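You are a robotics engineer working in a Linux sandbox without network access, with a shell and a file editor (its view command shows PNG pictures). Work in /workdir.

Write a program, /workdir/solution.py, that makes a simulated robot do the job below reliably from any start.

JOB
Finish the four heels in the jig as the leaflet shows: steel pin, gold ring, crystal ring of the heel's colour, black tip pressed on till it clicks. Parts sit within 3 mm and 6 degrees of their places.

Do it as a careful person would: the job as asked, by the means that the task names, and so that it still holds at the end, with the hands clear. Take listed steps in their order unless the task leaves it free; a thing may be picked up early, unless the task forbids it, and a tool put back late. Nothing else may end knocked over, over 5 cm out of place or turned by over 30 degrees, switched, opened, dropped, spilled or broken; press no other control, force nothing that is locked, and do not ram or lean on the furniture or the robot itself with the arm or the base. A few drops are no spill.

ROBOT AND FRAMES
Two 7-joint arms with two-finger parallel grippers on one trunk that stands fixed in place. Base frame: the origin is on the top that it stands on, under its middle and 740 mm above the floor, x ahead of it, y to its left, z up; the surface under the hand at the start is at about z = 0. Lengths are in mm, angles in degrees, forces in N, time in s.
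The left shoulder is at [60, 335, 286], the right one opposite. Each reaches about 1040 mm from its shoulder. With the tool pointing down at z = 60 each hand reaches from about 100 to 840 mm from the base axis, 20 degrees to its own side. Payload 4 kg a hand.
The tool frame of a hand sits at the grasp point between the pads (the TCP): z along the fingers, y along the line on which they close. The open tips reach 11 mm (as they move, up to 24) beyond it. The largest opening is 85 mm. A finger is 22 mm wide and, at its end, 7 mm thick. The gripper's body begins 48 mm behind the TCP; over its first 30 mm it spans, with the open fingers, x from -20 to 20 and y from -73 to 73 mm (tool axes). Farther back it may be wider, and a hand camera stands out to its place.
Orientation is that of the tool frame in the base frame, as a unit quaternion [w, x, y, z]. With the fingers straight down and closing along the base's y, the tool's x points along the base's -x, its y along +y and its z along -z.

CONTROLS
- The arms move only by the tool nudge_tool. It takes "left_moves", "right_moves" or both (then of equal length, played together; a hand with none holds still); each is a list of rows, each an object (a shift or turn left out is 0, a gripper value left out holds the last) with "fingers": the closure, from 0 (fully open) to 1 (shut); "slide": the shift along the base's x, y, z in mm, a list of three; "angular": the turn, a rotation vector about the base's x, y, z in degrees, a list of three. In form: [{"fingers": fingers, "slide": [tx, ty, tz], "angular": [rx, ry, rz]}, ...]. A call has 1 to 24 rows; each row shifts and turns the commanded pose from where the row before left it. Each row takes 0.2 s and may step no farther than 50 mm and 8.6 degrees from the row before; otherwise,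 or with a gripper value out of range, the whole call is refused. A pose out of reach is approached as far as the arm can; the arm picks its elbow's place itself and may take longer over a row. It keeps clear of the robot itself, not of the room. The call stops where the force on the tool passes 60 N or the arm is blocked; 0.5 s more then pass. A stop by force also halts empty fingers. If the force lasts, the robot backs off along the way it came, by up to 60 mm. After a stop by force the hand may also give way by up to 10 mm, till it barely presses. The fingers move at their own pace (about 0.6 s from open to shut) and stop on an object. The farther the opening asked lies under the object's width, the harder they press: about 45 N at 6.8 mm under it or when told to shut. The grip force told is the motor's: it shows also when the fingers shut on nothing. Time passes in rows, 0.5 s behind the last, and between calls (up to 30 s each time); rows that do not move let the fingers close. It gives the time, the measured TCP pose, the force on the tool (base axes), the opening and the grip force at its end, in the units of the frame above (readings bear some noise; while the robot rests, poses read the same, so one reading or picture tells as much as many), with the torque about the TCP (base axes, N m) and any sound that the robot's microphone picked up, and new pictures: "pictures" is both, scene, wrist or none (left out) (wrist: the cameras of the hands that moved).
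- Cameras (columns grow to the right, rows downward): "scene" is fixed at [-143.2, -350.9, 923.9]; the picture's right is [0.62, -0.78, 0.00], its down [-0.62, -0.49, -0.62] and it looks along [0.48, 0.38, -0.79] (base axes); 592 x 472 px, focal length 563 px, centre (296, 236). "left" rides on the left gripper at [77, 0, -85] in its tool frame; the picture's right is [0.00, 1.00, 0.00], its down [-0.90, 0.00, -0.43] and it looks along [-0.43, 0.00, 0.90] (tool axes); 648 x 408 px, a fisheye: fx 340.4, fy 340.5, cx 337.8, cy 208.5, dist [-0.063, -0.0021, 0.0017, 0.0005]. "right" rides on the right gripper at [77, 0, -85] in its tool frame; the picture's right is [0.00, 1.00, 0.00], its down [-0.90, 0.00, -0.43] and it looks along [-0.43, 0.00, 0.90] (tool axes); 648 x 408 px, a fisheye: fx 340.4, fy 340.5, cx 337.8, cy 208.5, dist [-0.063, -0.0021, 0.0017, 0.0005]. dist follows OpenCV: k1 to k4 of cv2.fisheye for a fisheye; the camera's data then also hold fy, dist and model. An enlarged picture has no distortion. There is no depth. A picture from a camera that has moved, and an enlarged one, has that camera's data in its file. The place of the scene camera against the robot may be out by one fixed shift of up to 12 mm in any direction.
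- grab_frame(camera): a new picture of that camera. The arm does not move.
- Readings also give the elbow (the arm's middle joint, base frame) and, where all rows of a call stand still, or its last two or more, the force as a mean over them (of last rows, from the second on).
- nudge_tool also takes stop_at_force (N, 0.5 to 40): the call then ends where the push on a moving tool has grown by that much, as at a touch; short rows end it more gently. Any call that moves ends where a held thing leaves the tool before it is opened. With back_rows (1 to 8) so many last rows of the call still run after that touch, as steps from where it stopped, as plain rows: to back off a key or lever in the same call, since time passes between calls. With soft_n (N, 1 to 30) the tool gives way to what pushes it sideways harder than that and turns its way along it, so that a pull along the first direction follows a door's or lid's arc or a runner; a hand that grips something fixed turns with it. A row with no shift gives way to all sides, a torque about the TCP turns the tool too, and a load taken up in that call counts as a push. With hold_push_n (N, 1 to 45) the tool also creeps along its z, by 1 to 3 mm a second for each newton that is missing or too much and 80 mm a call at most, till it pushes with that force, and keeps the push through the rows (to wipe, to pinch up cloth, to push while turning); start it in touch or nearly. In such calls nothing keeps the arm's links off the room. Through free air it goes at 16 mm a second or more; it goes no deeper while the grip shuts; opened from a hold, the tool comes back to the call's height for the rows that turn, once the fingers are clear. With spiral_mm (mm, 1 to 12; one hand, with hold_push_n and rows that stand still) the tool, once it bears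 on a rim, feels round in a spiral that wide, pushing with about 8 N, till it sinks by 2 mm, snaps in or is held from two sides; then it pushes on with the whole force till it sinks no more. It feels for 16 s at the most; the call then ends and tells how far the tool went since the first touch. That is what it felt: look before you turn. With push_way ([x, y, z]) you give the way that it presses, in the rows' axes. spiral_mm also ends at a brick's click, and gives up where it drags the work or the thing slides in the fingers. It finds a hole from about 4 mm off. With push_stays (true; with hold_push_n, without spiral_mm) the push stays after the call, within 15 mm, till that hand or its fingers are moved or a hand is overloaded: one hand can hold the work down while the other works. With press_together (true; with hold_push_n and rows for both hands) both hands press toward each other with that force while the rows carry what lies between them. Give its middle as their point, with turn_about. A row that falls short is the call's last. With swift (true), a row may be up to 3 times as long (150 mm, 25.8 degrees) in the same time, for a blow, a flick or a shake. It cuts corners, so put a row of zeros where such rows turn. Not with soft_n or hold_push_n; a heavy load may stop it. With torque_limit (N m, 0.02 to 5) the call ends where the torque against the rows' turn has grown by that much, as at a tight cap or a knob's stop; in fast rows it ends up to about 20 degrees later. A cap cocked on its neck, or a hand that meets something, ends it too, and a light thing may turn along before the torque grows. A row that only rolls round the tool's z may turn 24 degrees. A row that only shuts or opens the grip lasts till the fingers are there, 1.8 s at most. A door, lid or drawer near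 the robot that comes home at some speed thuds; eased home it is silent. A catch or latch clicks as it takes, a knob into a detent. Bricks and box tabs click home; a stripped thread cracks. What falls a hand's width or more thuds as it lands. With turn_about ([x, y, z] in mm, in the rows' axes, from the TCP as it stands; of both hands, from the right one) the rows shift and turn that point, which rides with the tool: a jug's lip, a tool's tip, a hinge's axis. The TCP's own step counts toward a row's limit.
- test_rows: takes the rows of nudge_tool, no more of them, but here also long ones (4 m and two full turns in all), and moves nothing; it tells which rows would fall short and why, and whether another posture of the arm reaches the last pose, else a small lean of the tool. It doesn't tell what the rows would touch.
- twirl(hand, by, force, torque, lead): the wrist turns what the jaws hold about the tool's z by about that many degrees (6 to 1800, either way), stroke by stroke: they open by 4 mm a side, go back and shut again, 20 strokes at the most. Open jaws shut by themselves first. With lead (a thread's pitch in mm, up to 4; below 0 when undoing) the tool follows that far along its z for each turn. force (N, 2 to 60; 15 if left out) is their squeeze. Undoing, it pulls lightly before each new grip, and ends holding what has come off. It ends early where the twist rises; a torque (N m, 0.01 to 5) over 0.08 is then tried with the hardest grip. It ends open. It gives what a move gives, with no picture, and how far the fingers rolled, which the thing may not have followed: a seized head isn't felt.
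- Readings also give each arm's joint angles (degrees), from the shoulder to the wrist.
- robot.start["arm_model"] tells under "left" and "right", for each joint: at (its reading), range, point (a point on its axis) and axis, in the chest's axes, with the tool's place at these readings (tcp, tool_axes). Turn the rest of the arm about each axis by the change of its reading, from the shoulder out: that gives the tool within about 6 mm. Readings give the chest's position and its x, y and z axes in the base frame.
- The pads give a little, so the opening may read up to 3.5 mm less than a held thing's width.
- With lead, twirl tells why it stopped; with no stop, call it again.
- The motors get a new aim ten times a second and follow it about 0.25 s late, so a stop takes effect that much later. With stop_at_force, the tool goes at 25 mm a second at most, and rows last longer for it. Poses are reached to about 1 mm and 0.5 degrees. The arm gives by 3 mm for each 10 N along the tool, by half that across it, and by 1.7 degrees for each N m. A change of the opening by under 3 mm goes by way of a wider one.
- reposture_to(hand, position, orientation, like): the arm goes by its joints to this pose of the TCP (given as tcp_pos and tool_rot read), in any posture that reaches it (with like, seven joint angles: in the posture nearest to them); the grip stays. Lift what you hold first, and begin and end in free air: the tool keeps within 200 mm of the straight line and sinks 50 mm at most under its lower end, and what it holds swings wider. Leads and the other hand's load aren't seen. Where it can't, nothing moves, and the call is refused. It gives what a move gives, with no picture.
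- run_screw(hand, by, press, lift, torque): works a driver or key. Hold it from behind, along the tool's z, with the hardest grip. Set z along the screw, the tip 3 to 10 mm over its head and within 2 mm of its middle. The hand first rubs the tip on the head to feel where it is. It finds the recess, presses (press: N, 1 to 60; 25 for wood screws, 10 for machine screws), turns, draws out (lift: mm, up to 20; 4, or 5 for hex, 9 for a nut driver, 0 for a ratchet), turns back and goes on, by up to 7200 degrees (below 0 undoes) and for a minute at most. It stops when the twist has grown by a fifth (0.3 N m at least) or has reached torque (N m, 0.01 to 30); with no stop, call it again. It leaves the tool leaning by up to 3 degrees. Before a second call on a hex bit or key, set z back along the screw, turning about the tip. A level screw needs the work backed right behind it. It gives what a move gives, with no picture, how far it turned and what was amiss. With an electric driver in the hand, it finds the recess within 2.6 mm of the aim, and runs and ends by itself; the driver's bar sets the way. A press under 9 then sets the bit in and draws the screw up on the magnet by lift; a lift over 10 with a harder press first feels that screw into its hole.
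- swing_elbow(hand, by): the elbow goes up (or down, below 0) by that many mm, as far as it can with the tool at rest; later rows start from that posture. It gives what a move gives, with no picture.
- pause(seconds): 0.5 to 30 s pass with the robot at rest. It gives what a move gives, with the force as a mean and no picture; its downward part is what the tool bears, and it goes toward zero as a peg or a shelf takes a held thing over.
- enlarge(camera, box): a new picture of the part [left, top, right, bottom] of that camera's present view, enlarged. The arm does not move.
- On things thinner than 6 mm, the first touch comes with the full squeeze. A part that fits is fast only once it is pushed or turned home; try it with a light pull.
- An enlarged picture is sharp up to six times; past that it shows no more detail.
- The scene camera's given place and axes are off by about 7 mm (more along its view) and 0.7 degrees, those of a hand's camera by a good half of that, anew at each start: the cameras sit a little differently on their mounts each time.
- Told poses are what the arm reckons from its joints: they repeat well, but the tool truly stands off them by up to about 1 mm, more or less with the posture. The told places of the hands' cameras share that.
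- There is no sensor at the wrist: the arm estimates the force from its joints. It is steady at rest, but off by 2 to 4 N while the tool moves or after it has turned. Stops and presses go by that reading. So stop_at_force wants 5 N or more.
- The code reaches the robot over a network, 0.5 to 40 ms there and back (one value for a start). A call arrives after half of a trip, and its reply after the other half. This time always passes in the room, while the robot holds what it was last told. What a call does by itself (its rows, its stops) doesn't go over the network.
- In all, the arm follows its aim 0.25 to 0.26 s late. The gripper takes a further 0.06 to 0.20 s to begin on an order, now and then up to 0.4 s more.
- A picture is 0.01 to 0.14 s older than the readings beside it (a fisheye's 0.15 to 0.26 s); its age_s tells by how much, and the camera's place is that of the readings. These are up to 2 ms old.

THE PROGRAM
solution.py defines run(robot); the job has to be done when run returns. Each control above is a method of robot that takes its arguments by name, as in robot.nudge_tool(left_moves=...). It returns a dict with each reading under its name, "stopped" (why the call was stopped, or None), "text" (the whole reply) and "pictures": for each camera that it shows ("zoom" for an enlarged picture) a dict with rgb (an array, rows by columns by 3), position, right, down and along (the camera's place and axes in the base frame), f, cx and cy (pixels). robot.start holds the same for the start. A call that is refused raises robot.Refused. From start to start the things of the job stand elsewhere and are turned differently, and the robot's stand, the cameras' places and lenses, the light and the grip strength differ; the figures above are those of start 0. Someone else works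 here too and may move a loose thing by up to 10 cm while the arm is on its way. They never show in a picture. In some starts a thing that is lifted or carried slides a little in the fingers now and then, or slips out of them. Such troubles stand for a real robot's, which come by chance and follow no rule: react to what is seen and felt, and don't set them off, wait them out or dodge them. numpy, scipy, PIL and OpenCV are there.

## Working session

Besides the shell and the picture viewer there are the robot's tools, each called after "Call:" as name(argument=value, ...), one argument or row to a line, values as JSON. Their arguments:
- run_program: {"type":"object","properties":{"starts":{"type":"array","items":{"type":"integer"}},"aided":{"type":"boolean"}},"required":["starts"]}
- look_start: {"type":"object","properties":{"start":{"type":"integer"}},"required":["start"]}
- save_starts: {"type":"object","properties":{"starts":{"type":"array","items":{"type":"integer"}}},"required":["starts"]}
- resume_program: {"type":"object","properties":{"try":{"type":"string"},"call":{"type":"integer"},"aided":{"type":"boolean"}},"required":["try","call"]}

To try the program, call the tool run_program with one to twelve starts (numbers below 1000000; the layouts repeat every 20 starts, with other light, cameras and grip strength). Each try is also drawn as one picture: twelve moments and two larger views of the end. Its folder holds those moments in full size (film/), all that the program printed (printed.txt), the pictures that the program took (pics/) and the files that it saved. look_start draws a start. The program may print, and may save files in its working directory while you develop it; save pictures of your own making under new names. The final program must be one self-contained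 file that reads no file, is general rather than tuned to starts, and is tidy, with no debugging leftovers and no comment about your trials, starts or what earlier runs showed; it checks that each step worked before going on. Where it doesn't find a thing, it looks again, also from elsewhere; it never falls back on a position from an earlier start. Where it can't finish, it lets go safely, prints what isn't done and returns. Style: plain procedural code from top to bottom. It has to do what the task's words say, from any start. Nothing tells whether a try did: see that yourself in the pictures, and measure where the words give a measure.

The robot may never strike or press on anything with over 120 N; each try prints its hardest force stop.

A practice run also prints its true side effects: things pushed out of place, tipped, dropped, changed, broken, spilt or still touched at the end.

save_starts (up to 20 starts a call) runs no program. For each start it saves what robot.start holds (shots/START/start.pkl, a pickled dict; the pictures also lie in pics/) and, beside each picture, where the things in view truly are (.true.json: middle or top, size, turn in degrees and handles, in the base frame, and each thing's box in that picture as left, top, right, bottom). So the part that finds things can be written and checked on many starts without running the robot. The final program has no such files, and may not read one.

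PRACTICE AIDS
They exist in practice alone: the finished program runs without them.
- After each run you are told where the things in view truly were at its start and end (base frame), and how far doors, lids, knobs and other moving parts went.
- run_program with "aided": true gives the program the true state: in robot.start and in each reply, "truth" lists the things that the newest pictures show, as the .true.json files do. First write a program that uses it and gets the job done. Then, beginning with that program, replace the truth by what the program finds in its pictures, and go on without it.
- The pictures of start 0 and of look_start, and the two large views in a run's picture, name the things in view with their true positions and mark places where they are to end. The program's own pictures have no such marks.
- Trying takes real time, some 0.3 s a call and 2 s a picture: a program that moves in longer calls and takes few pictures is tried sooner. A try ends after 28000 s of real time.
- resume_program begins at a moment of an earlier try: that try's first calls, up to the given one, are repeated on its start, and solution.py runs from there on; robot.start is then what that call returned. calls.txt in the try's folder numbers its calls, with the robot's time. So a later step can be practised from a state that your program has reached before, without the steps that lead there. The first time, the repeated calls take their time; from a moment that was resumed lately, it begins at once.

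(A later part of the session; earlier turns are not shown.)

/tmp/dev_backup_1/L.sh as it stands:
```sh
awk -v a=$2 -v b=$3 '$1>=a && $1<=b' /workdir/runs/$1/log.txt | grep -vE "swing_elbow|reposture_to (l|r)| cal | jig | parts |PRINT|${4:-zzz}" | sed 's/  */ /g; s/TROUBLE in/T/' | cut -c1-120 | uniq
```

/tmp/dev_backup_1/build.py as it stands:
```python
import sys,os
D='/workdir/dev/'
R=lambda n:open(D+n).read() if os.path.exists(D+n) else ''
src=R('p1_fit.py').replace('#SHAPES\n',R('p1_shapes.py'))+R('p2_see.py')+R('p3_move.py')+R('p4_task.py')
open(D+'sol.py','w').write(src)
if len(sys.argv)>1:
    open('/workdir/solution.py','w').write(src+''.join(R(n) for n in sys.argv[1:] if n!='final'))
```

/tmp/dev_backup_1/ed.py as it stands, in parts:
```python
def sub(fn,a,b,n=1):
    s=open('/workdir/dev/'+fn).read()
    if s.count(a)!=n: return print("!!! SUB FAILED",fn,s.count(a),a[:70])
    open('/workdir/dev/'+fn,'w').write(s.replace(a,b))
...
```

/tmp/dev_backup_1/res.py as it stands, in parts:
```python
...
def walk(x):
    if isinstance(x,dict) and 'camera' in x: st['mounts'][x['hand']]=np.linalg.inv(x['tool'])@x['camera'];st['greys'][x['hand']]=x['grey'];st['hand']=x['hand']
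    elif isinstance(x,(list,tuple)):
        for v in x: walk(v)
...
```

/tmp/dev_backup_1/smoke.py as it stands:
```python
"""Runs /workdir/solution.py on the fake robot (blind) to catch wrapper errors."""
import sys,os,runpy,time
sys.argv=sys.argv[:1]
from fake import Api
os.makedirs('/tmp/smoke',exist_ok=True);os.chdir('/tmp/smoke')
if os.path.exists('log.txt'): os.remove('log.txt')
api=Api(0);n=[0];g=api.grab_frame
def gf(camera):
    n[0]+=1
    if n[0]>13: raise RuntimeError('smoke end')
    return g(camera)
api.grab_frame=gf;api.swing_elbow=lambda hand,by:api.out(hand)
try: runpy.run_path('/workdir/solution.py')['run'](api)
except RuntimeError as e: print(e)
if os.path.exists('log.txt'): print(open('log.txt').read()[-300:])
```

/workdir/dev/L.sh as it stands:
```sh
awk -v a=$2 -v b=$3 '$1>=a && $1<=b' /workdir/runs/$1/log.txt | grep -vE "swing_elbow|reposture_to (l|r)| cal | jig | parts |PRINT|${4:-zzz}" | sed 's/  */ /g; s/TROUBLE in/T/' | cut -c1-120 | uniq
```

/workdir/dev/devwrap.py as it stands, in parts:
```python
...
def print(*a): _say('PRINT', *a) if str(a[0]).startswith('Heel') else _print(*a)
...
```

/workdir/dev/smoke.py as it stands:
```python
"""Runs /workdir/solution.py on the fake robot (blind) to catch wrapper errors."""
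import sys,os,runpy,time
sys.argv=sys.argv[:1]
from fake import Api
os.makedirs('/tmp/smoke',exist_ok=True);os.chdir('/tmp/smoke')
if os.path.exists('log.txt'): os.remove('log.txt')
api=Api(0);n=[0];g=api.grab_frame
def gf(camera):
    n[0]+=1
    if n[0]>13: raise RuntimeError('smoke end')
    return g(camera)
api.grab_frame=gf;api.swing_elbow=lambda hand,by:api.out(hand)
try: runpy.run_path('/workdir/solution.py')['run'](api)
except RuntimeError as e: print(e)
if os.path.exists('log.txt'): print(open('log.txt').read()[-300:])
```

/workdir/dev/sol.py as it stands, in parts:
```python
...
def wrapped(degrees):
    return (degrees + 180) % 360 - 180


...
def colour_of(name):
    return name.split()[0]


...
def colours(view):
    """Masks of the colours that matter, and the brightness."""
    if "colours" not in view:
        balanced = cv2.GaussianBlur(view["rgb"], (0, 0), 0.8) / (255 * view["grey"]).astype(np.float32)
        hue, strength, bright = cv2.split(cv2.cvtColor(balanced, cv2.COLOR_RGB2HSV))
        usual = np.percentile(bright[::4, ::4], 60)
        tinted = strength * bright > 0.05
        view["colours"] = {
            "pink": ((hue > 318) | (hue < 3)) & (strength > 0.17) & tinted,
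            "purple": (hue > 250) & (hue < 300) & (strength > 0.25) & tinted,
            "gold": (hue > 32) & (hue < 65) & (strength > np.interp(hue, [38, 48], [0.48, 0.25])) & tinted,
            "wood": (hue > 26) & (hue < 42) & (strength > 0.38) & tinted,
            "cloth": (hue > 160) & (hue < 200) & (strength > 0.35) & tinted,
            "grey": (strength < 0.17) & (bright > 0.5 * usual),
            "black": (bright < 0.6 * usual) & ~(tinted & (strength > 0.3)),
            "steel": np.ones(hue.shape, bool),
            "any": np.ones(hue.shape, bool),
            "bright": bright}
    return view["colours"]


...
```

View /workdir/runs/020_start34/film.png

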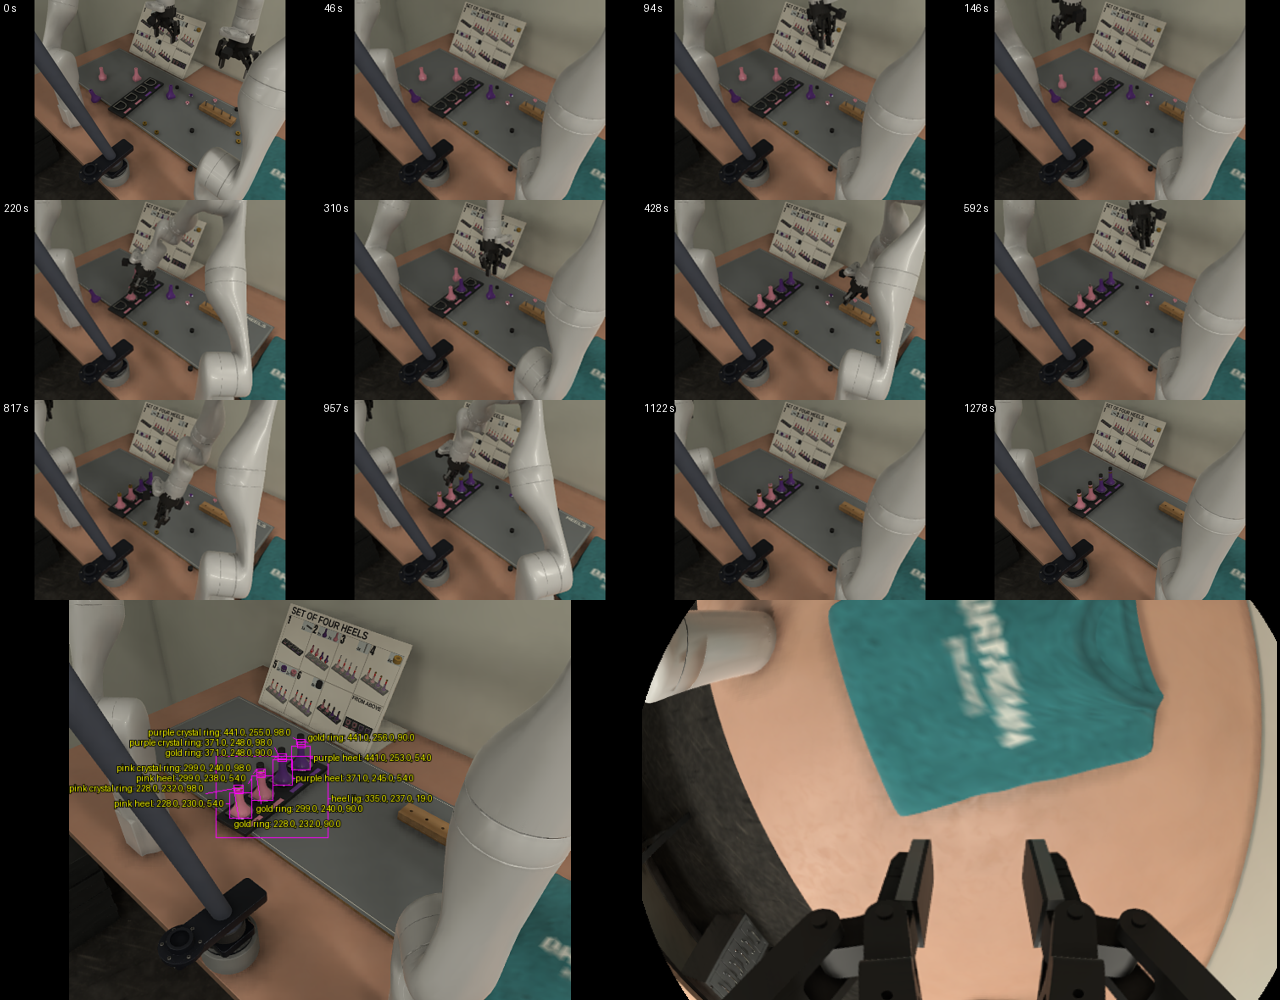

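```bash
cd /workdir/dev; cp -r /workdir/dev /tmp/dev_backup_2; cat p1_fit.py
```

```text
"""Finish four heels in their jig: heel, steel pin, gold ring, crystal ring, black tip.

Every part is found by its colour, measured by fitting its outline to enlarged hand camera
pictures, measured again in the fingers and set into its place with a force stop.
Poses are 4 x 4 matrices in the base frame, lengths are in mm and angles in degrees.
"""
from contextlib import suppress
from itertools import product

import cv2
import numpy as np
from scipy.ndimage import gaussian_filter1d
from scipy.spatial.transform import Rotation

# ---------------------------------------------------------------- poses

UP = np.array([0.0, 0.0, 1.0])


def frame(position=(0, 0, 0), turn=(0, 0, 0)):
    pose = np.eye(4)
    pose[:3, :3] = Rotation.from_rotvec(np.array(turn, float), degrees=True).as_matrix()
    pose[:3, 3] = position
    return pose


def placed(pose, position):
    """The orientation of pose at another position."""
    result = pose.copy()
    result[:3, 3] = position
    return result


def shifted(pose, shift):
    return placed(pose, pose[:3, 3] + shift)


def inverse(pose):
    return np.linalg.inv(pose)


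def apply(pose, points):
    return np.asarray(points, float) @ pose[:3, :3].T + pose[:3, 3]


def length(vectors):
    return np.linalg.norm(vectors, axis=-1)


def unit(vectors):
    return vectors / (length(vectors)[..., None] + 1e-12)


def angle(a, b):
    return np.degrees(np.arctan2(length(np.cross(a, b)), np.sum(a * b, axis=-1)))


def wrapped(degrees):
    return (degrees + 180) % 360 - 180


def heading(degrees):
    return np.array([np.cos(np.radians(degrees)), np.sin(np.radians(degrees)), 0.0])


def turn_between(start, end):
    return Rotation.from_matrix(end[:3, :3] @ start[:3, :3].T).as_rotvec(degrees=True)


def swing(a, b):
    """The shortest turn that takes the direction a to the direction b."""
    axis = np.cross(a, b)
    if length(axis) < 1e-9:
        axis = np.cross(a, [0.6, 0.8, 0.01])
    return unit(axis) * angle(a, b)


def pointed(pose, axis):
    """The pose, turned the shortest way till its z points along axis."""
    return placed(frame(turn=swing(pose[:3, 2], axis)) @ pose, pose[:3, 3])


# ---------------------------------------------------------------- shapes
# A shape is an array of short edges: middle, run, the normals of the two faces that meet
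# there, and in the last row whether the edge also shows when both faces are in view.

def drawn(corners, normal=UP, closed=True, step=1.5):
    """The edges of a polygon that lies on a face."""
    corners = np.array(corners, float)
    ends = np.roll(corners, -1, axis=0) if closed else corners[1:]
    edges = []
    for a, b in zip(corners, ends):
        count = max(1, round(length(b - a) / step))
        for k in range(count):
            edges.append([a + (b - a) * (k + 0.5) / count, (b - a) / count, normal, normal, (1, 0, 0)])
    return np.array(edges, float)


def circle(radius, z, count=48):
    turns = np.arange(count) * 2 * np.pi / count
    return np.column_stack([radius * np.cos(turns), radius * np.sin(turns), np.full(count, float(z))])


def rectangle(x, y, half_x, half_y, z):
    return [(x + i * half_x, y + j * half_y, z) for i, j in ((-1, -1), (1, -1), (1, 1), (-1, 1))]


def lofted(sections, sharp=()):
    """The edges of a solid through cross-sections along z; those listed in sharp are creases."""
    grid = np.array(sections)
    after = np.roll(grid, -1, axis=1)
    sides = unit(np.cross(after[1:] - grid[:-1], grid[1:] - after[:-1]))
    cap = np.broadcast_to(UP, (1,) + grid.shape[1:])
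    faces = np.concatenate([-cap, sides, cap])
    crease = np.zeros(grid.shape)
    crease[list(sharp)] = 1
    around = np.stack([(grid + after) / 2, after - grid, faces[:-1], faces[1:], crease], axis=2)
    along = np.stack([(grid[1:] + grid[:-1]) / 2, grid[1:] - grid[:-1], sides,
                      np.roll(sides, 1, axis=1), 0 * sides], axis=2)
    return np.concatenate([around.reshape(-1, 5, 3), along.reshape(-1, 5, 3)])


def lathed(profile, sharp=(), count=48):
    return lofted([circle(radius, z, count) for radius, z in profile], sharp)


#SHAPES

# ---------------------------------------------------------------- cameras

def project(view, points):
    local = (np.asarray(points, float) - view["camera"][:3, 3]) @ view["camera"][:3, :3]
    if view["dist"] is None:
        flat = local[..., :2] / np.maximum(local[..., 2:], 1e-3)
    else:
        off = np.arctan2(length(local[..., :2]), local[..., 2])
        bent = off * np.polyval([*view["dist"][::-1], 1], np.minimum(off, 1.5) ** 2)
        flat = unit(local[..., :2]) * bent[..., None]
    return flat * view["f"] + view["centre"]


def rays(view, pixels):
    flat = (np.asarray(pixels, float) - view["centre"]) / view["f"]
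    bent = length(flat)
    off = np.arctan(bent)
    if view["dist"] is not None:
        for _ in range(8):
            off = bent / np.polyval([*view["dist"][::-1], 1], off ** 2)
    local = np.concatenate([unit(flat) * np.sin(off)[..., None], np.cos(off)[..., None]], axis=-1)
    return local @ view["camera"][:3, :3].T


def on_level(view, pixels, z):
    """Where the rays through the pixels meet the height z."""
    way, eye = rays(view, pixels), view["camera"][:3, 3]
    return eye + way * ((z - eye[2]) / np.minimum(way[..., 2], -1e-3))[..., None]


def pixels_per_mm(view, points):
    away = np.asarray(points, float) - view["camera"][:3, 3]
    depth = away @ view["camera"][:3, 2] if view["dist"] is None else length(away)
    return view["f"] / np.maximum(depth, 1)


def crossing(views, pixels, near, pull=1e-4):
    """The point nearest to one ray of each view, drawn lightly toward near."""
    matrix, target = pull * np.eye(3), pull * np.asarray(near, float)
    for view, pixel in zip(views, pixels):
        way = rays(view, pixel)
        across = np.eye(3) - np.outer(way, way)
        matrix, target = matrix + across, target + across @ view["camera"][:3, 3]
    return np.linalg.solve(matrix, target)


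def sample(image, pixels):
    pixels = np.asarray(pixels, np.float32)
    grid = pixels.reshape(len(pixels), -1, 2)
    values = cv2.remap(image, grid, None, cv2.INTER_LINEAR, borderMode=cv2.BORDER_REPLICATE)
    return values.reshape(pixels.shape[:-1] + image.shape[2:])


def finger_reach(opening):
    """How far the finger tips stand beyond the TCP."""
    return np.interp(opening, [0, 18, 35, 50, 70, 85], [24, 24, 23, 21, 16.5, 11])


def in_sight(view, points):
    """Which points are in the picture and not behind a finger."""
    pixels = project(view, points)
    seen = np.all((pixels > 3) & (pixels < np.array(view["rgb"].shape[1::-1]) - 4), axis=-1)
    to_tool = inverse(view["tool"])
    eye, local = apply(to_tool, view["camera"][:3, 3]), apply(to_tool, points)
    half, tip = view["opening"] / 2 - 0.2, finger_reach(view["opening"])
    for low, high in (((-11, half, tip - 38), (10.5, half + 7, tip - 2)),
                      ((-8, half + 6, tip - 45), (8, half + 14, tip - 10)),
                      ((-19, half + 3, tip - 90), (19, half + 32, tip - 38))):
        for side in ((1, 1, 1), (1, -1, 1)):
            ends = (np.array([low, high]) * side - eye) / (local - eye + 1e-9)[..., None, :]
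            enter, leave = ends.min(-2).max(-1), ends.max(-2).min(-1)
            seen &= (enter > leave) | (enter > 1)
    return seen


# ---------------------------------------------------------------- fitting outlines

def outline(shape, pose, view):
    """The edges of a shape that show: points, their pixels, unit normals there and lengths."""
    edges = shape["edges"]
    sight = apply(inverse(pose), view["camera"][:3, 3]) - edges[:, 0]
    first, second = np.sum(sight * edges[:, 2], axis=1) > 0, np.sum(sight * edges[:, 3], axis=1) > 0
    shows = (first != second) | (first & (edges[:, 4, 0] > 0))
    edges, sight = edges[shows], unit(sight[shows])
    if "inside" in shape:
        steps = np.arange(3, 70, 3.0)[:, None, None]
        clear = ~shape["inside"](edges[:, 0] + steps * sight).any(axis=0)
        edges, sight = edges[clear], sight[clear]
    points = apply(pose, edges[:, 0])
    pixels = project(view, points)
    run = unit(project(view, apply(pose, edges[:, 0] + 0.05 * edges[:, 1])) - pixels)
    lengths = length(np.cross(edges[:, 1], sight))
    keep = in_sight(view, points) & (lengths > 0.1)
    return points[keep], pixels[keep], (run[:, ::-1] * (1, -1))[keep], lengths[keep]


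def find_edges(view, pixels, normals, reach):
    """How far along each normal the likeliest edge of the picture lies, and how clear it is."""
    steps = np.arange(-np.ceil(reach) - 3, np.ceil(reach) + 3.1, 0.5)
    line = pixels[:, None] + steps[:, None] * normals[:, None]
    side = (normals[:, ::-1] * (1, -1))[:, None]
    profile = np.mean([sample(view["rgb"], line + k * side) for k in (-2, -1, 0, 1, 2)], axis=0)
    slope = gaussian_filter1d(profile, 2.2, axis=1, order=1, mode="nearest") * 6
    level = gaussian_filter1d(profile, 4, axis=1, mode="nearest") + 25
    size, contrast = length(slope), length(slope / level)
    peak = (size >= np.roll(size, 1, axis=1)) & (size > np.roll(size, -1, axis=1)) & (abs(steps) <= reach)
    merit = peak * contrast ** 2 / (contrast ** 2 + 0.3 ** 2) * np.exp(-0.7 * (steps / reach) ** 2)
    rows, best = np.arange(len(pixels)), merit[:, 1:-1].argmax(axis=1) + 1
    before, here, after = size[rows, best - 1], size[rows, best], size[rows, best + 1]
    fraction = np.clip((after - before) / np.maximum(2 * here - before - after, 1e-6) / 2, -0.5, 0.5)
    clearness = peak[rows, best] * np.clip((contrast[rows, best] - 0.06) / 0.1, 0, 1)
    return steps[best] + 0.5 * fraction, clearness


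def refine(shape, pose, views, slack, reaches=(2, 1.2, 0.7, 0.5, 0.5), axes=None):
    """Fit a pose to the edges in the views; returns it and the share of the outline that was seen.

    slack tells how far the pose may be off: three shifts and three turns in the frame axes.
    Of two views from different places, the first may give way till their lines of sight meet.
    """
    axes = pose if axes is None else axes
    start, change, share = inverse(axes) @ pose, np.zeros(7), 0.0
    apart = unit(np.cross(*[(view["camera"] - pose)[:3, 3] for view in (views[0], views[-1])]))
    for reach in reaches:
        rows, gaps, trust, lengths, fine = [], [], [], [], []
        pivot = apply(axes, change[:3])
        for view, give in zip(views, (apart, 0 * apart)):
            points, pixels, normals, spans = outline(shape, shifted(pose, change[6] * give), view)
            if len(points) < 4:
                continue
            scale = np.median(pixels_per_mm(view, points))
            offsets, clearness = find_edges(view, pixels, normals, max(2.5, reach * scale))
            ways = [*axes[:3, :3].T] + [np.cross(np.radians(a), points - pivot) for a in axes[:3, :3].T] + [give]
            rows.append(np.column_stack([np.sum((project(view, points + 0.01 * way) - pixels) * normals, axis=1)
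                                         for way in ways]) * 100 / scale)
            gaps.append(offsets / scale)
            trust.append(clearness)
            lengths.append(spans)
            fine.append(np.full(len(points), max(shape["fine"], 1.2 / scale)))
        if not rows:
            return pose, 0.0
        rows, gaps, trust, lengths, fine = map(np.concatenate, (rows, gaps, trust, lengths, fine))
        stiffness, step = 1 / np.array([*slack, 1.5]) ** 2, np.zeros(7)
        for width in (1, 0.7, 0.5, 0.35, 0.25, 0.25):
            miss = (gaps - rows @ step) / np.maximum(reach * width, fine / 2)
            weights = 12 * trust * lengths / (1 + miss ** 2) ** 1.5
            step = np.linalg.solve(rows.T @ (rows * weights[:, None]) + np.diag(stiffness),
                                   rows.T @ (weights * gaps) - stiffness * change)
        change += step
        pose = axes @ frame(change[:3], change[3:6]) @ start
        share = np.average(trust * (abs(gaps - rows @ step) < fine), weights=lengths)
    return pose, share


def edge_maps(view, point, gate=None, density=2.5):
    """Coarse maps of how clear the edges are, one for each of eight directions."""
    shrink = min(1.0, density / pixels_per_mm(view, point))
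    small = cv2.resize(view["rgb"], None, fx=shrink, fy=shrink, interpolation=cv2.INTER_AREA)
    small = np.log(cv2.GaussianBlur(small, (0, 0), 0.7) + 25)
    across, down = cv2.Sobel(small, -1, 1, 0) / 3, cv2.Sobel(small, -1, 0, 1) / 3
    whole = length(across) ** 2 + length(down) ** 2 + 1e-9
    clear = whole / (whole + 0.15 ** 2)
    if gate is not None:
        near = cv2.resize(gate.astype(np.float32), small.shape[1::-1], interpolation=cv2.INTER_AREA)
        clear *= 0.25 + 0.75 * cv2.dilate(near, np.ones((7, 7)))
    maps = []
    for way in np.arange(8) * np.pi / 8:
        agrees = length(across * np.cos(way) + down * np.sin(way)) ** 2 / whole
        maps.append(cv2.GaussianBlur((clear * agrees ** 3).astype(np.float32), (0, 0), 0.9))
    return np.array(maps), shrink


def slide_outline(shape, pose, view, maps, shrink, reach):
    """Slide an outline over the edge maps: the best score and its shift in pixels."""
    _, pixels, normals, spans = outline(shape, pose, view)
    if len(pixels) < 4:
        return 0.0, np.zeros(2)
    far = int(reach * pixels_per_mm(view, pose[:3, 3]) * shrink) + 1
    ways = np.round(np.arctan2(normals[:, 1], normals[:, 0]) * 8 / np.pi).astype(int) % 8
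    total = np.zeros((2 * far + 1, 2 * far + 1), np.float32)
    for (u, v), way, span in zip(np.round((pixels + 0.5) * shrink - 0.5).astype(int), ways, spans):
        patch = maps[way, max(v - far, 0):v + far + 1, max(u - far, 0):u + far + 1]
        top, left = max(far - v, 0), max(far - u, 0)
        total[top:top + patch.shape[0], left:left + patch.shape[1]] += span * patch
    _, best, _, where = cv2.minMaxLoc(total)
    return best / (spans.sum() + 5), (np.array(where) - far) / shrink


def search(shape, guesses, views, reach, gates=None, density=2.5):
    """Shift each guessed pose to where its outline matches best; (score, pose), best first."""
    gates = gates or [None] * len(views)
    maps = [edge_maps(view, guesses[0][:3, 3], gate, density) for view, gate in zip(views, gates)]
    found = []
    for guess in guesses:
        slides = [slide_outline(shape, guess, view, *coarse, reach) for view, coarse in zip(views, maps)]
        pixels = [project(view, guess[:3, 3]) + shift for view, (_, shift) in zip(views, slides)]
        found.append((np.mean([score for score, _ in slides]),
                      placed(guess, crossing(views, pixels, guess[:3, 3]))))
    return sorted(found, key=lambda item: -item[0])
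```

```bash
cd /workdir/dev; cat p1_shapes.py; bash L.sh 020_start21 690 790 | head -50
```

```text
def flare(z):
    """How far a heel's cross-section at height z has gone from its round stem to its D."""
    return np.clip(1 - (z - 10) / 33, 0, 1) ** 1.95


def heel_shape(lowest):
    """A heel from the height lowest up; its origin is under the bore, its flat side toward +y."""
    arc = [(20 * np.cos(a), 20 * np.sin(a) - 1.6) for a in np.linspace(np.pi, 2 * np.pi, 25)]
    side = [(20, y) for y in np.linspace(-1.6, 15.7, 7)[1:]]
    flat = [(x, 18.2) for x in np.linspace(17.8, -17.8, 13)]
    foot = np.array(arc + side + flat + [(-x, y) for x, y in side[::-1]])
    stem = 8.8 * unit(foot)
    sections = [np.column_stack([stem + (foot - stem) * flare(z), np.full(len(foot), z)])
                for z in np.arange(lowest, 66, 2.5)]

    def inside(points):
        z = points[..., 2]
        return (z > 0) & (z < 64.7) & (length(points[..., :2]) < 8.3 + 9 * flare(z))

    edges = lofted(sections, [-1])[len(foot) if lowest else 0:]
    return {"edges": np.concatenate([edges, drawn(circle(3.35, 65, 24))]), "inside": inside, "fine": 0.4}


def only(shape, keep):
    """A shape with those edges alone whose height passes a test."""
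    return dict(shape, edges=shape["edges"][keep(shape["edges"][:, 0, 2])])


def ring_shape(radius):
    body = lathed([(radius, z) for z in np.linspace(0, 8, 5)], (0, 4))
    bores = [drawn(circle(3.42, 8, 24)), drawn(circle(3.42, 0, 24), -UP)]
    return {"edges": np.concatenate([body, *bores]), "fine": 0.22}


def tip_shape():
    wall = [(8.8, z) for z in np.linspace(0, 10.7, 7)]
    rounding = [(7.5 + 1.3 * np.cos(a), 10.7 + 1.3 * np.sin(a)) for a in np.radians([30, 60, 90])]
    return {"edges": lathed(wall + rounding), "fine": 0.3}


def pin_shape(lowest):
    """A pin from the height lowest up."""
    end = [(2.1, 0), (2.7, 0.55), (3, 1.5)]
    profile = end + [(3, z) for z in np.linspace(3.5, 43.5, 21)] + [(r, 47 - z) for r, z in end[::-1]]
    edges = lathed([(r, z) for r, z in profile if z >= lowest], (0, -1), 24)
    return {"edges": edges[24 if lowest else 0:], "fine": 0.22}


def stack_shape(count):
    """A heel's stem with the first parts of its stack; count includes the heel."""
    heel = heel_shape(20)
    edges, tops = [heel["edges"]], [(0, 0)]
    for part in (PIN, GOLD, CRYSTAL, TIP)[:count - 1]:
        edges.append(part["shape"]["edges"].copy())
        edges[-1][:, 0, 2] += part["rest"]
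        tops.append((min(part["radius"], 8.8) - 0.2, part["rest"] + part["height"] - 0.5))

    def inside(points):
        off, z = length(points[..., :2]), points[..., 2]
        return heel["inside"](points) | np.any([(off < radius) & (z < top) for radius, top in tops], axis=0)

    return {"edges": np.concatenate(edges), "inside": inside, "fine": 0.6}


def top_shape(count):
    """What the last part adds to a stack."""
    part = (HEEL, PIN, GOLD, CRYSTAL, TIP)[count - 1]
    edges = part["shape"]["edges"].copy()
    edges[:, 0, 2] += part["rest"]
    return dict(STACKS[count], edges=edges[edges[:, 0, 2] > (50, 68, 67, 75, 83)[count - 1]], fine=0.3)


def jig_shape():
    """The labels and the pockets' rims; the origin is on top of the plate, in its middle."""
    edges = []
    for x in POCKETS:
        edges.append(drawn(rectangle(x, LABEL_Y, 20.05, 5.55, 0.3), step=2.5))
        for radius in (21.2, 25.5):
            arc = [(x + radius * np.cos(a), 4 + radius * np.sin(a), 7.6) for a in np.linspace(np.pi, 2 * np.pi, 9)]
            edges.append(drawn(arc + [(x + radius, 4 + radius, 7.6), (x - radius, 4 + radius, 7.6)], step=4))
    return {"edges": np.concatenate(edges), "fine": 0.6}


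def pad_shape(sides):
    """The straight edges of the wide open finger pads, in the tool frame."""
    lines = np.array([[(-11, 42.65, -25), (-11, 42.65, 5)], [(11, 44.07, -25), (11, 44.07, 5)],
                      [(11, 49.2, -25), (11, 49.2, -4)], [(-5, 42.65, 10.85), (5, 42.65, 10.85)],
                      [(11, 44, -26.65), (11, 49, -26.65)], [(-11, 43, -26.6), (-11, 45.5, -26.6)],
                      [(10.3, 43.5, 8.5), (10.3, 49, 8.5)]])
    edges = [drawn(line * (1, side, 1), (1, 0, -1), False, 1) for side in sides for line in lines]
    return {"edges": np.concatenate(edges), "fine": 0.15}


def by_its_ends(part):
    """A lying part, seen as a thing that stands and is gripped by the part's two ends."""
    radius = part["width"] / 2
    return {"height": part["width"], "radius": max(radius, part["height"] / 2), "width": part["height"],
            "grip": radius, "span": radius, "depth": radius, "bare": 0, "tilts": (90,)}


POCKETS = (-108, -36, 36, 108)
LABEL_Y = -35
BORE_Y = 6
MAT_TOP = 9
JIG = jig_shape()
PIN_IN_BLOCK = pin_shape(20)
PIN_HEAD = pin_shape(41)

# A part's origin is at the foot of its axis. grip: the height at which it is held; depth: how far
# the finger tips go past that; bare: the height that the pads must stay above to set it in;
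# rest: its height over the heel's foot; travel: how far it slides on; tilts, ways: how it may lie.
HEEL = {"shape": heel_shape(0), "height": 65, "radius": 24, "width": 17.6, "grip": 55, "span": 9,
        "depth": 10, "bare": 14, "rest": 0, "travel": 8, "tilts": (16, 100), "ways": 12}
PIN = {"shape": pin_shape(0), "height": 47, "radius": 3, "width": 6, "grip": 36, "span": 9,
       "depth": 12, "bare": 14, "rest": 40.5, "travel": 24.5, "tilts": (90,), "ways": 7}
GOLD = {"shape": ring_shape(9.2), "height": 8, "radius": 9.2, "width": 18.4, "grip": 4, "span": 4,
        "depth": 3, "bare": -4.5, "rest": 65, "travel": 22.5, "tilts": (22, 45, 68, 90), "ways": 24}
CRYSTAL = {"shape": ring_shape(8.8), "height": 8, "radius": 9.8, "width": 19.6, "grip": 4, "span": 4,
           "depth": 3, "bare": -4.5, "rest": 73, "travel": 14.5, "tilts": (22, 45, 68, 90), "ways": 24}
TIP = {"shape": tip_shape(), "height": 12, "radius": 8.8, "width": 17.6, "grip": 6.5, "span": 4.5,
       "depth": 3.5, "bare": 0.5, "rest": 81, "travel": 6.5, "tilts": (22, 45, 68, 90), "ways": 24}
SMALL_PARTS = {"gold ring": GOLD, "pink crystal ring": CRYSTAL, "purple crystal ring": CRYSTAL, "black tip": TIP}
PARTS = {"pink heel": HEEL, "purple heel": HEEL, "steel pin": PIN} | SMALL_PARTS
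PARTS |= {"lying " + name: by_its_ends(part) for name, part in PARTS.items() if part is not HEEL}
STEPS = ("{} heel", "steel pin", "gold ring", "{} crystal ring", "black tip")
PIN_ENDS = only(PIN["shape"], lambda z: abs(z - 23.5) > 19)
HEEL_FOOT = only(HEEL["shape"], lambda z: z < 22)
STACKS = {count: stack_shape(count) for count in range(1, 6)}
TOPS = {count: top_shape(count) for count in range(1, 6)}


def colour_of(name):
    return name.split()[0]


def middle_of(name, pose):
    return apply(pose, UP * PARTS[name]["height"] / 2)


def upended(name, pose):
    return pose @ frame(UP * PARTS[name]["height"], (0, 180, 0))

 695.7 c461 push left 22.6 off [-0. 0.2] F [-0.6 0.1 -0.3] w 17.0 False
 716.5 c467 stack 2 2 [511.8 369.6 20.8] t0.7 y-165 0.98 0.97 1.0 pic 119
 716.5 c468 load [ 0. -0. 0.] [-0. 0.1 0. ] 0.31 pic 120
 716.5 c468 head [-0.2 0.1 -0. ] 0.96
 723.6 c473 push left 22.7 off [ 1.2 -0.1] F [ 0.2 0.9 -0.2] w 17.0 False
 744.4 c479 stack 2 2 [510.8 368.7 20.8] t1.2 y-165 0.96 0.97 1.0 pic 122
 744.4 c480 load [-0. -0. -0.] [-0. 0.1 0. ] 0.31 pic 123
 744.4 c480 head [-0.2 0.3 -0. ] 0.98
 752.3 c486 push left 22.4 off [0.8 0.2] F [0. 2.2 1.2] w 17.0 False
 770.3 c488 T fit_on the gold ring does not go into its place
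 784.8 c496 set aside [390.8 60.4 19.8]
```

```bash
cd /workdir/dev; bash L.sh 020_start21 553 696 | head -40; bash L.sh 020_start21 784 900 | head -30; cat v1.py | head -40
```

```text
 553.3 c373 T command the gold ring slipped out of the fingers
 597.3 c402 == choose gold ring [472.4 306.2 13.4] 0.95
 597.3 c402 plan left [474.3 299.3 40.7] t160.0 y105 lean 20 strain 0.35 cost 2.8 open 36 True 
 623.0 c409 loose [472.3 304.1 8.3] t0.1 y0 0.99 pic 106
 623.0 c409 plan left [473.3 300.6 35.3] t170.1 y105 lean 10 strain 0.07 cost 4.1 open 36 True 
 632.0 c416 grasp 18.5 44.9
 638.4 c421 stack 3 2 [439.9 353.9 20.9] t0.7 y-165 0.95 0.95 1.0 pic 108
 638.4 c422 load [ 0.3 -0. -1. ] [-0. 0.1 -0. ] 0.42 pic 109
 638.4 c422 head [-0.1 -0.1 -0. ] 0.82
 649.0 c429 push left 0.2 off [0.4 0.3] F [-0.2 -0.7 0.7] w 18.5 False
 655.9 c435 stack 3 3 [440.3 354.2 21.1] t0.8 y-165 0.96 1.0 1.0 pic 111
 655.9 c435 DONE 3 [3, 3, 2, 3]
 655.9 c435 == choose gold ring [195.7 348.3 13. ] 0.42
 655.9 c435 plan left [200.1 348.3 33.7] t150.0 y-0 lean -30 strain 0.46 cost 4.6 open 36 True 
 662.4 c439 loose [199.9 347.5 9.7] t89.8 y173 0.85 pic 113
 662.4 c439 plan left [206. 352.9 30.6] t132.9 y163 lean -45 strain 0.80 cost 11.0 open 36 True 
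 671.8 c442 again [-0.1 -0.2 -0. ] 0.97
 680.9 c450 grasp 18.1 44.8
 688.5 c455 stack 2 2 [511. 370.1 20.3] t0.2 y-165 0.97 0.96 1.0 pic 116
 688.5 c456 load [-0.2 0. -0. ] [ 0.1 0.5 -0.1] 0.27 pic 117
 688.5 c456 head [-0.1 -0.1 0. ] 0.85
 695.7 c461 push left 22.6 off [-0. 0.2] F [-0.6 0.1 -0.3] w 17.0 False
 784.8 c496 set aside [390.8 60.4 19.8]
 849.5 c532 == choose gold ring [392.9 62.7 13.5] 0.89
 849.5 c532 plan left [394.7 69.6 40.7] t160.0 y-105 lean 20 strain 0.03 cost 1.2 open 36 True 
 866.2 c537 loose [388.2 56.1 19.2] t89.7 y-120 0.91 pic 136
 866.2 c537 plan left [382. 45.1 36. ] t149.7 y-120 lean 60 strain 0.00 cost 5.4 open 36 True 
 873.4 c540 again [-0.3 -0.7 -0. ] 0.87
 881.8 c547 grasp 16.6 44.8
 897.0 c554 stack 2 2 [512.2 371.4 21.7] t0.7 y-165 0.91 0.86 1.0 pic 139
 897.0 c555 load [ 0.1 -0. 1.1] [ 0. -0.1 0. ] 0.31 pic 140
 897.0 c555 head [-0. 0.1 -0. ] 0.98
"""v1.py cols size run:fn:t ... : overlays of recorded measurements"""
from rp import *
ims=[];lab=[]
for a in sys.argv[3:]:
    run,fn,t=a.split(':');r=min(recs(run,{'flat':'with_flat_side_right'}.get(fn,'measure_'+fn)),key=lambda r:abs(r['t']-float(t)));A=fill(r);o=r.get('out')
    if fn=='load': V,sh,p,nm=[A[1]],PARTS[A[0]['name']]['shape'],A[1]['tool']@o,A[0]['name']
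    if fn=='loose': V,sh,p,nm=A[1],PARTS[A[0]['name']]['shape'],o,A[0]['name']
    if fn=='flat': V,sh,p,nm=A[1],HEEL['shape'],o,'x heel'
    if fn=='stack': V,sh,p,nm=A[2],STACKS[A[1]],o,'x heel'
    if fn=='pocket': V,sh,p,nm=A[1],None,None,'x heel'
    for v in V: ims.append(ov(sh,p,v,False));lab.append('%s %s %.0f'%(run[9:],fn,r['t']))
    at=p[:3,3] if p is not None else A[0]['at'] if fn=='loose' else seat_of(A[0])[:3,3]
    print(a,ps(p),[(x['name'],x['centre'],x['yaw'],x['tilt']) for x in V[-1]['truth'] or [] if x['name'].endswith(nm.split()[-1]) and length((x['centre']-at)[:2])<60])
mont(ims,int(sys.argv[1]),int(sys.argv[2]),labels=lab)
```

```bash
cd /workdir/dev; python3 v1.py 4 300 020_start21:loose:662 020_start21:load:688 020_start21:load:716 020_start21:load:897 020_start21:load:638 020_start21:loose:866; cat rp.py
```

```text
020_start21:loose:662 [199.9 347.5   9.7] t89.8 y173.0 []
020_start21:load:688 [541.2 305.5 134.2] t1.8 y126.2 []
020_start21:load:716 [527.  306.9 137.1] t0.4 y127.3 []
020_start21:load:897 [492.9 406.2 132.3] t1.2 y-69.6 []
020_start21:load:638 [442.3 303.  133.9] t2.0 y0.2 []
020_start21:loose:866 [388.2  56.1  19.2] t89.7 y-119.8 []
from util import *
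import sol as S, glob, time, sys
from sol import *
def recs(run,*fns):
    d=glob.glob(f'/workdir/runs/{run}')[0];P=sorted([f for f in glob.glob(d+'/pics/*.png') if '/000_' not in f],key=lambda f:int(f.split('/')[-1].split('_')[0]))
    R=[r for r in pickle.load(open(d+'/rec.pkl','rb')) if r['fn'] in fns]
    for r in R: r['P']=P;r['run']=d.split('/')[-1]
    return R
def allrecs(pat,*fns): return [r for d in sorted(glob.glob(f'/workdir/runs/{pat}/rec.pkl')) for r in recs(d.split('/')[-2],*fns)]
def fill(r):
    def f(x):
        if isinstance(x,dict) and 'camera' in x: return dict({k:f(v) if k=='before' else v for k,v in x.items()},rgb=cv2.imread(r['P'][x['pic']])[:,:,::-1].astype(np.float32))
        if isinstance(x,(list,tuple)): return type(x)(f(v) for v in x)
        return x
    import copy;WORLD.clear();WORLD.update(copy.deepcopy(r['world']));return f(r['args'])
def ps(p): return None if p is None else '%s t%.1f y%.1f'%(p[:3,3].round(1),angle(p[:3,2],UP),np.degrees(np.arctan2(p[1,0],p[0,0])))
def ov(shape,pose,v,crop=True):
    im=np.clip((v['rgb']/255)**.7*280,0,255).astype(np.uint8).copy()
    if pose is None: return im
    P,px,n,_=outline(shape,pose,v)
    if not len(px): return im
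    sc=np.median(pixels_per_mm(v,P));o,c=find_edges(v,px,n,max(2.5,.5*sc))
    for p,g in zip(px,(c>.5)&(abs(o)/sc<shape['fine'])): cv2.circle(im,(int(p[0]*16),int(p[1]*16)),20,(0,255,0) if g else (255,40,0),-1,cv2.LINE_AA,4)
    if crop:
        c=(px.max(0)+px.min(0))/2;r=np.ptp(px,axis=0).max()*.55+20
        im=cv2.getRectSubPix(im,(int(2*r),int(2*r)),tuple(map(float,c)))
    return im
```

View /workdir/pics/m1.png

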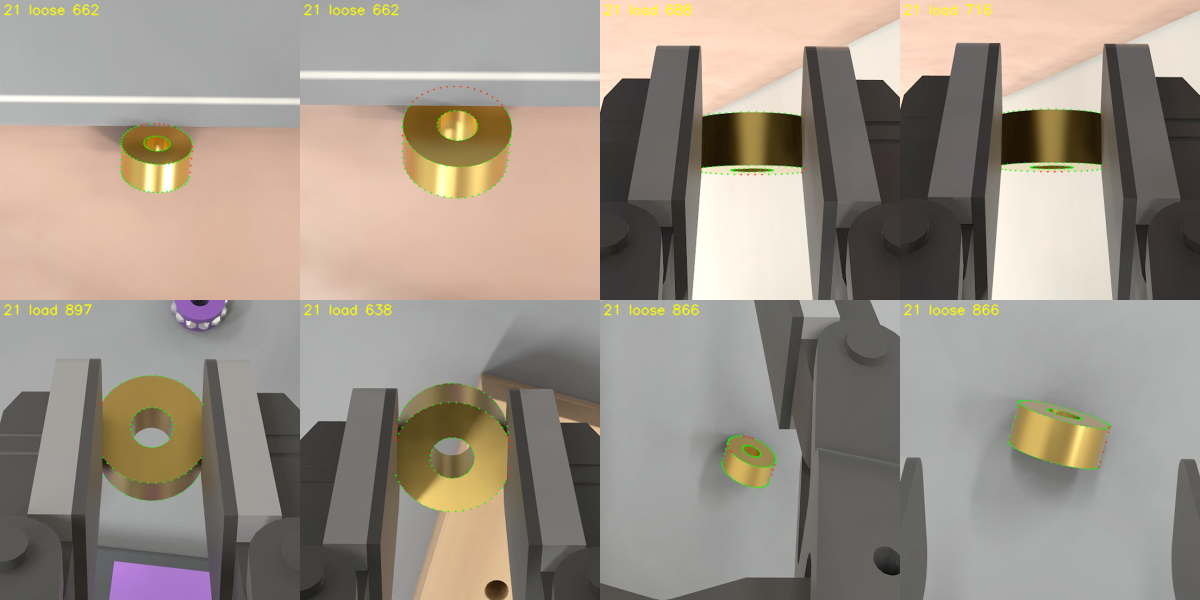

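```bash
cd /workdir/dev; cat ed.py; python3 - <<'E'
from ed import *
sub('p1_fit.py','''def wrapped(degrees):
    return (degrees + 180) % 360 - 180


''','')
sub('p2_see.py','''            "steel": np.ones(hue.shape, bool),
''','')
sub('p1_shapes.py','''def colour_of(name):
    return name.split()[0]
''','''def colour_of(name):
    """The colour of a part; steel may mirror any."""
    return name.split()[0].replace("steel", "any")
''')
E
grep -n "def wrapped" util.py || printf '\ndef wrapped(d): return (d + 180) %% 360 - 180\n' >> util.py
python3 build.py devwrap.py; awk 'length>120' sol.py | wc -l; python3 -m pyflakes sol.py 2>&1 | head; python3 - <<'E'
import re,ast
s=open('/workdir/dev/sol.py').read();t=ast.parse(s)
for n in t.body:
    names=[n.name] if isinstance(n,(ast.FunctionDef,ast.ClassDef)) else [x.id for a in getattr(n,'targets',[]) for x in ast.walk(a) if isinstance(x,ast.Name)]
    for m in names:
        if len(re.findall(r'\b'+m+r'\b',s))<2: print('unused',m)
E
python3 smoke.py 2>&1 | tail -1
```

```text
def sub(fn,a,b,n=1):
    s=open('/workdir/dev/'+fn).read()
    if s.count(a)!=n: return print("!!! SUB FAILED",fn,s.count(a),a[:70])
    open('/workdir/dev/'+fn,'w').write(s.replace(a,b))
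def func(fn,name,new):
    import re
    s=open('/workdir/dev/'+fn).read()
    m=re.search(r'^def %s\(.*?(?=\n\n\n|\n*\Z)'%name,s,re.S|re.M)
    if not m: return print("!!! FUNC FAILED",name)
    e=m.end()
    if not new.strip(): e+=3
    open('/workdir/dev/'+fn,'w').write(s[:m.start()]+new.strip('\n')+s[e:])
1
python3.13: No module named pyflakes
```

```bash
cd /workdir/dev; awk 'length>120' sol.py; python3 smoke.py 2>&1 | tail -3
```

```text
                   for tip in tips for sunk in np.arange(-0.7 * part["span"], 2.2 * part["span"], 1.5) for spin in spins]

  64.9 c49 END [0, 0, 0, 0] cpu 5
```

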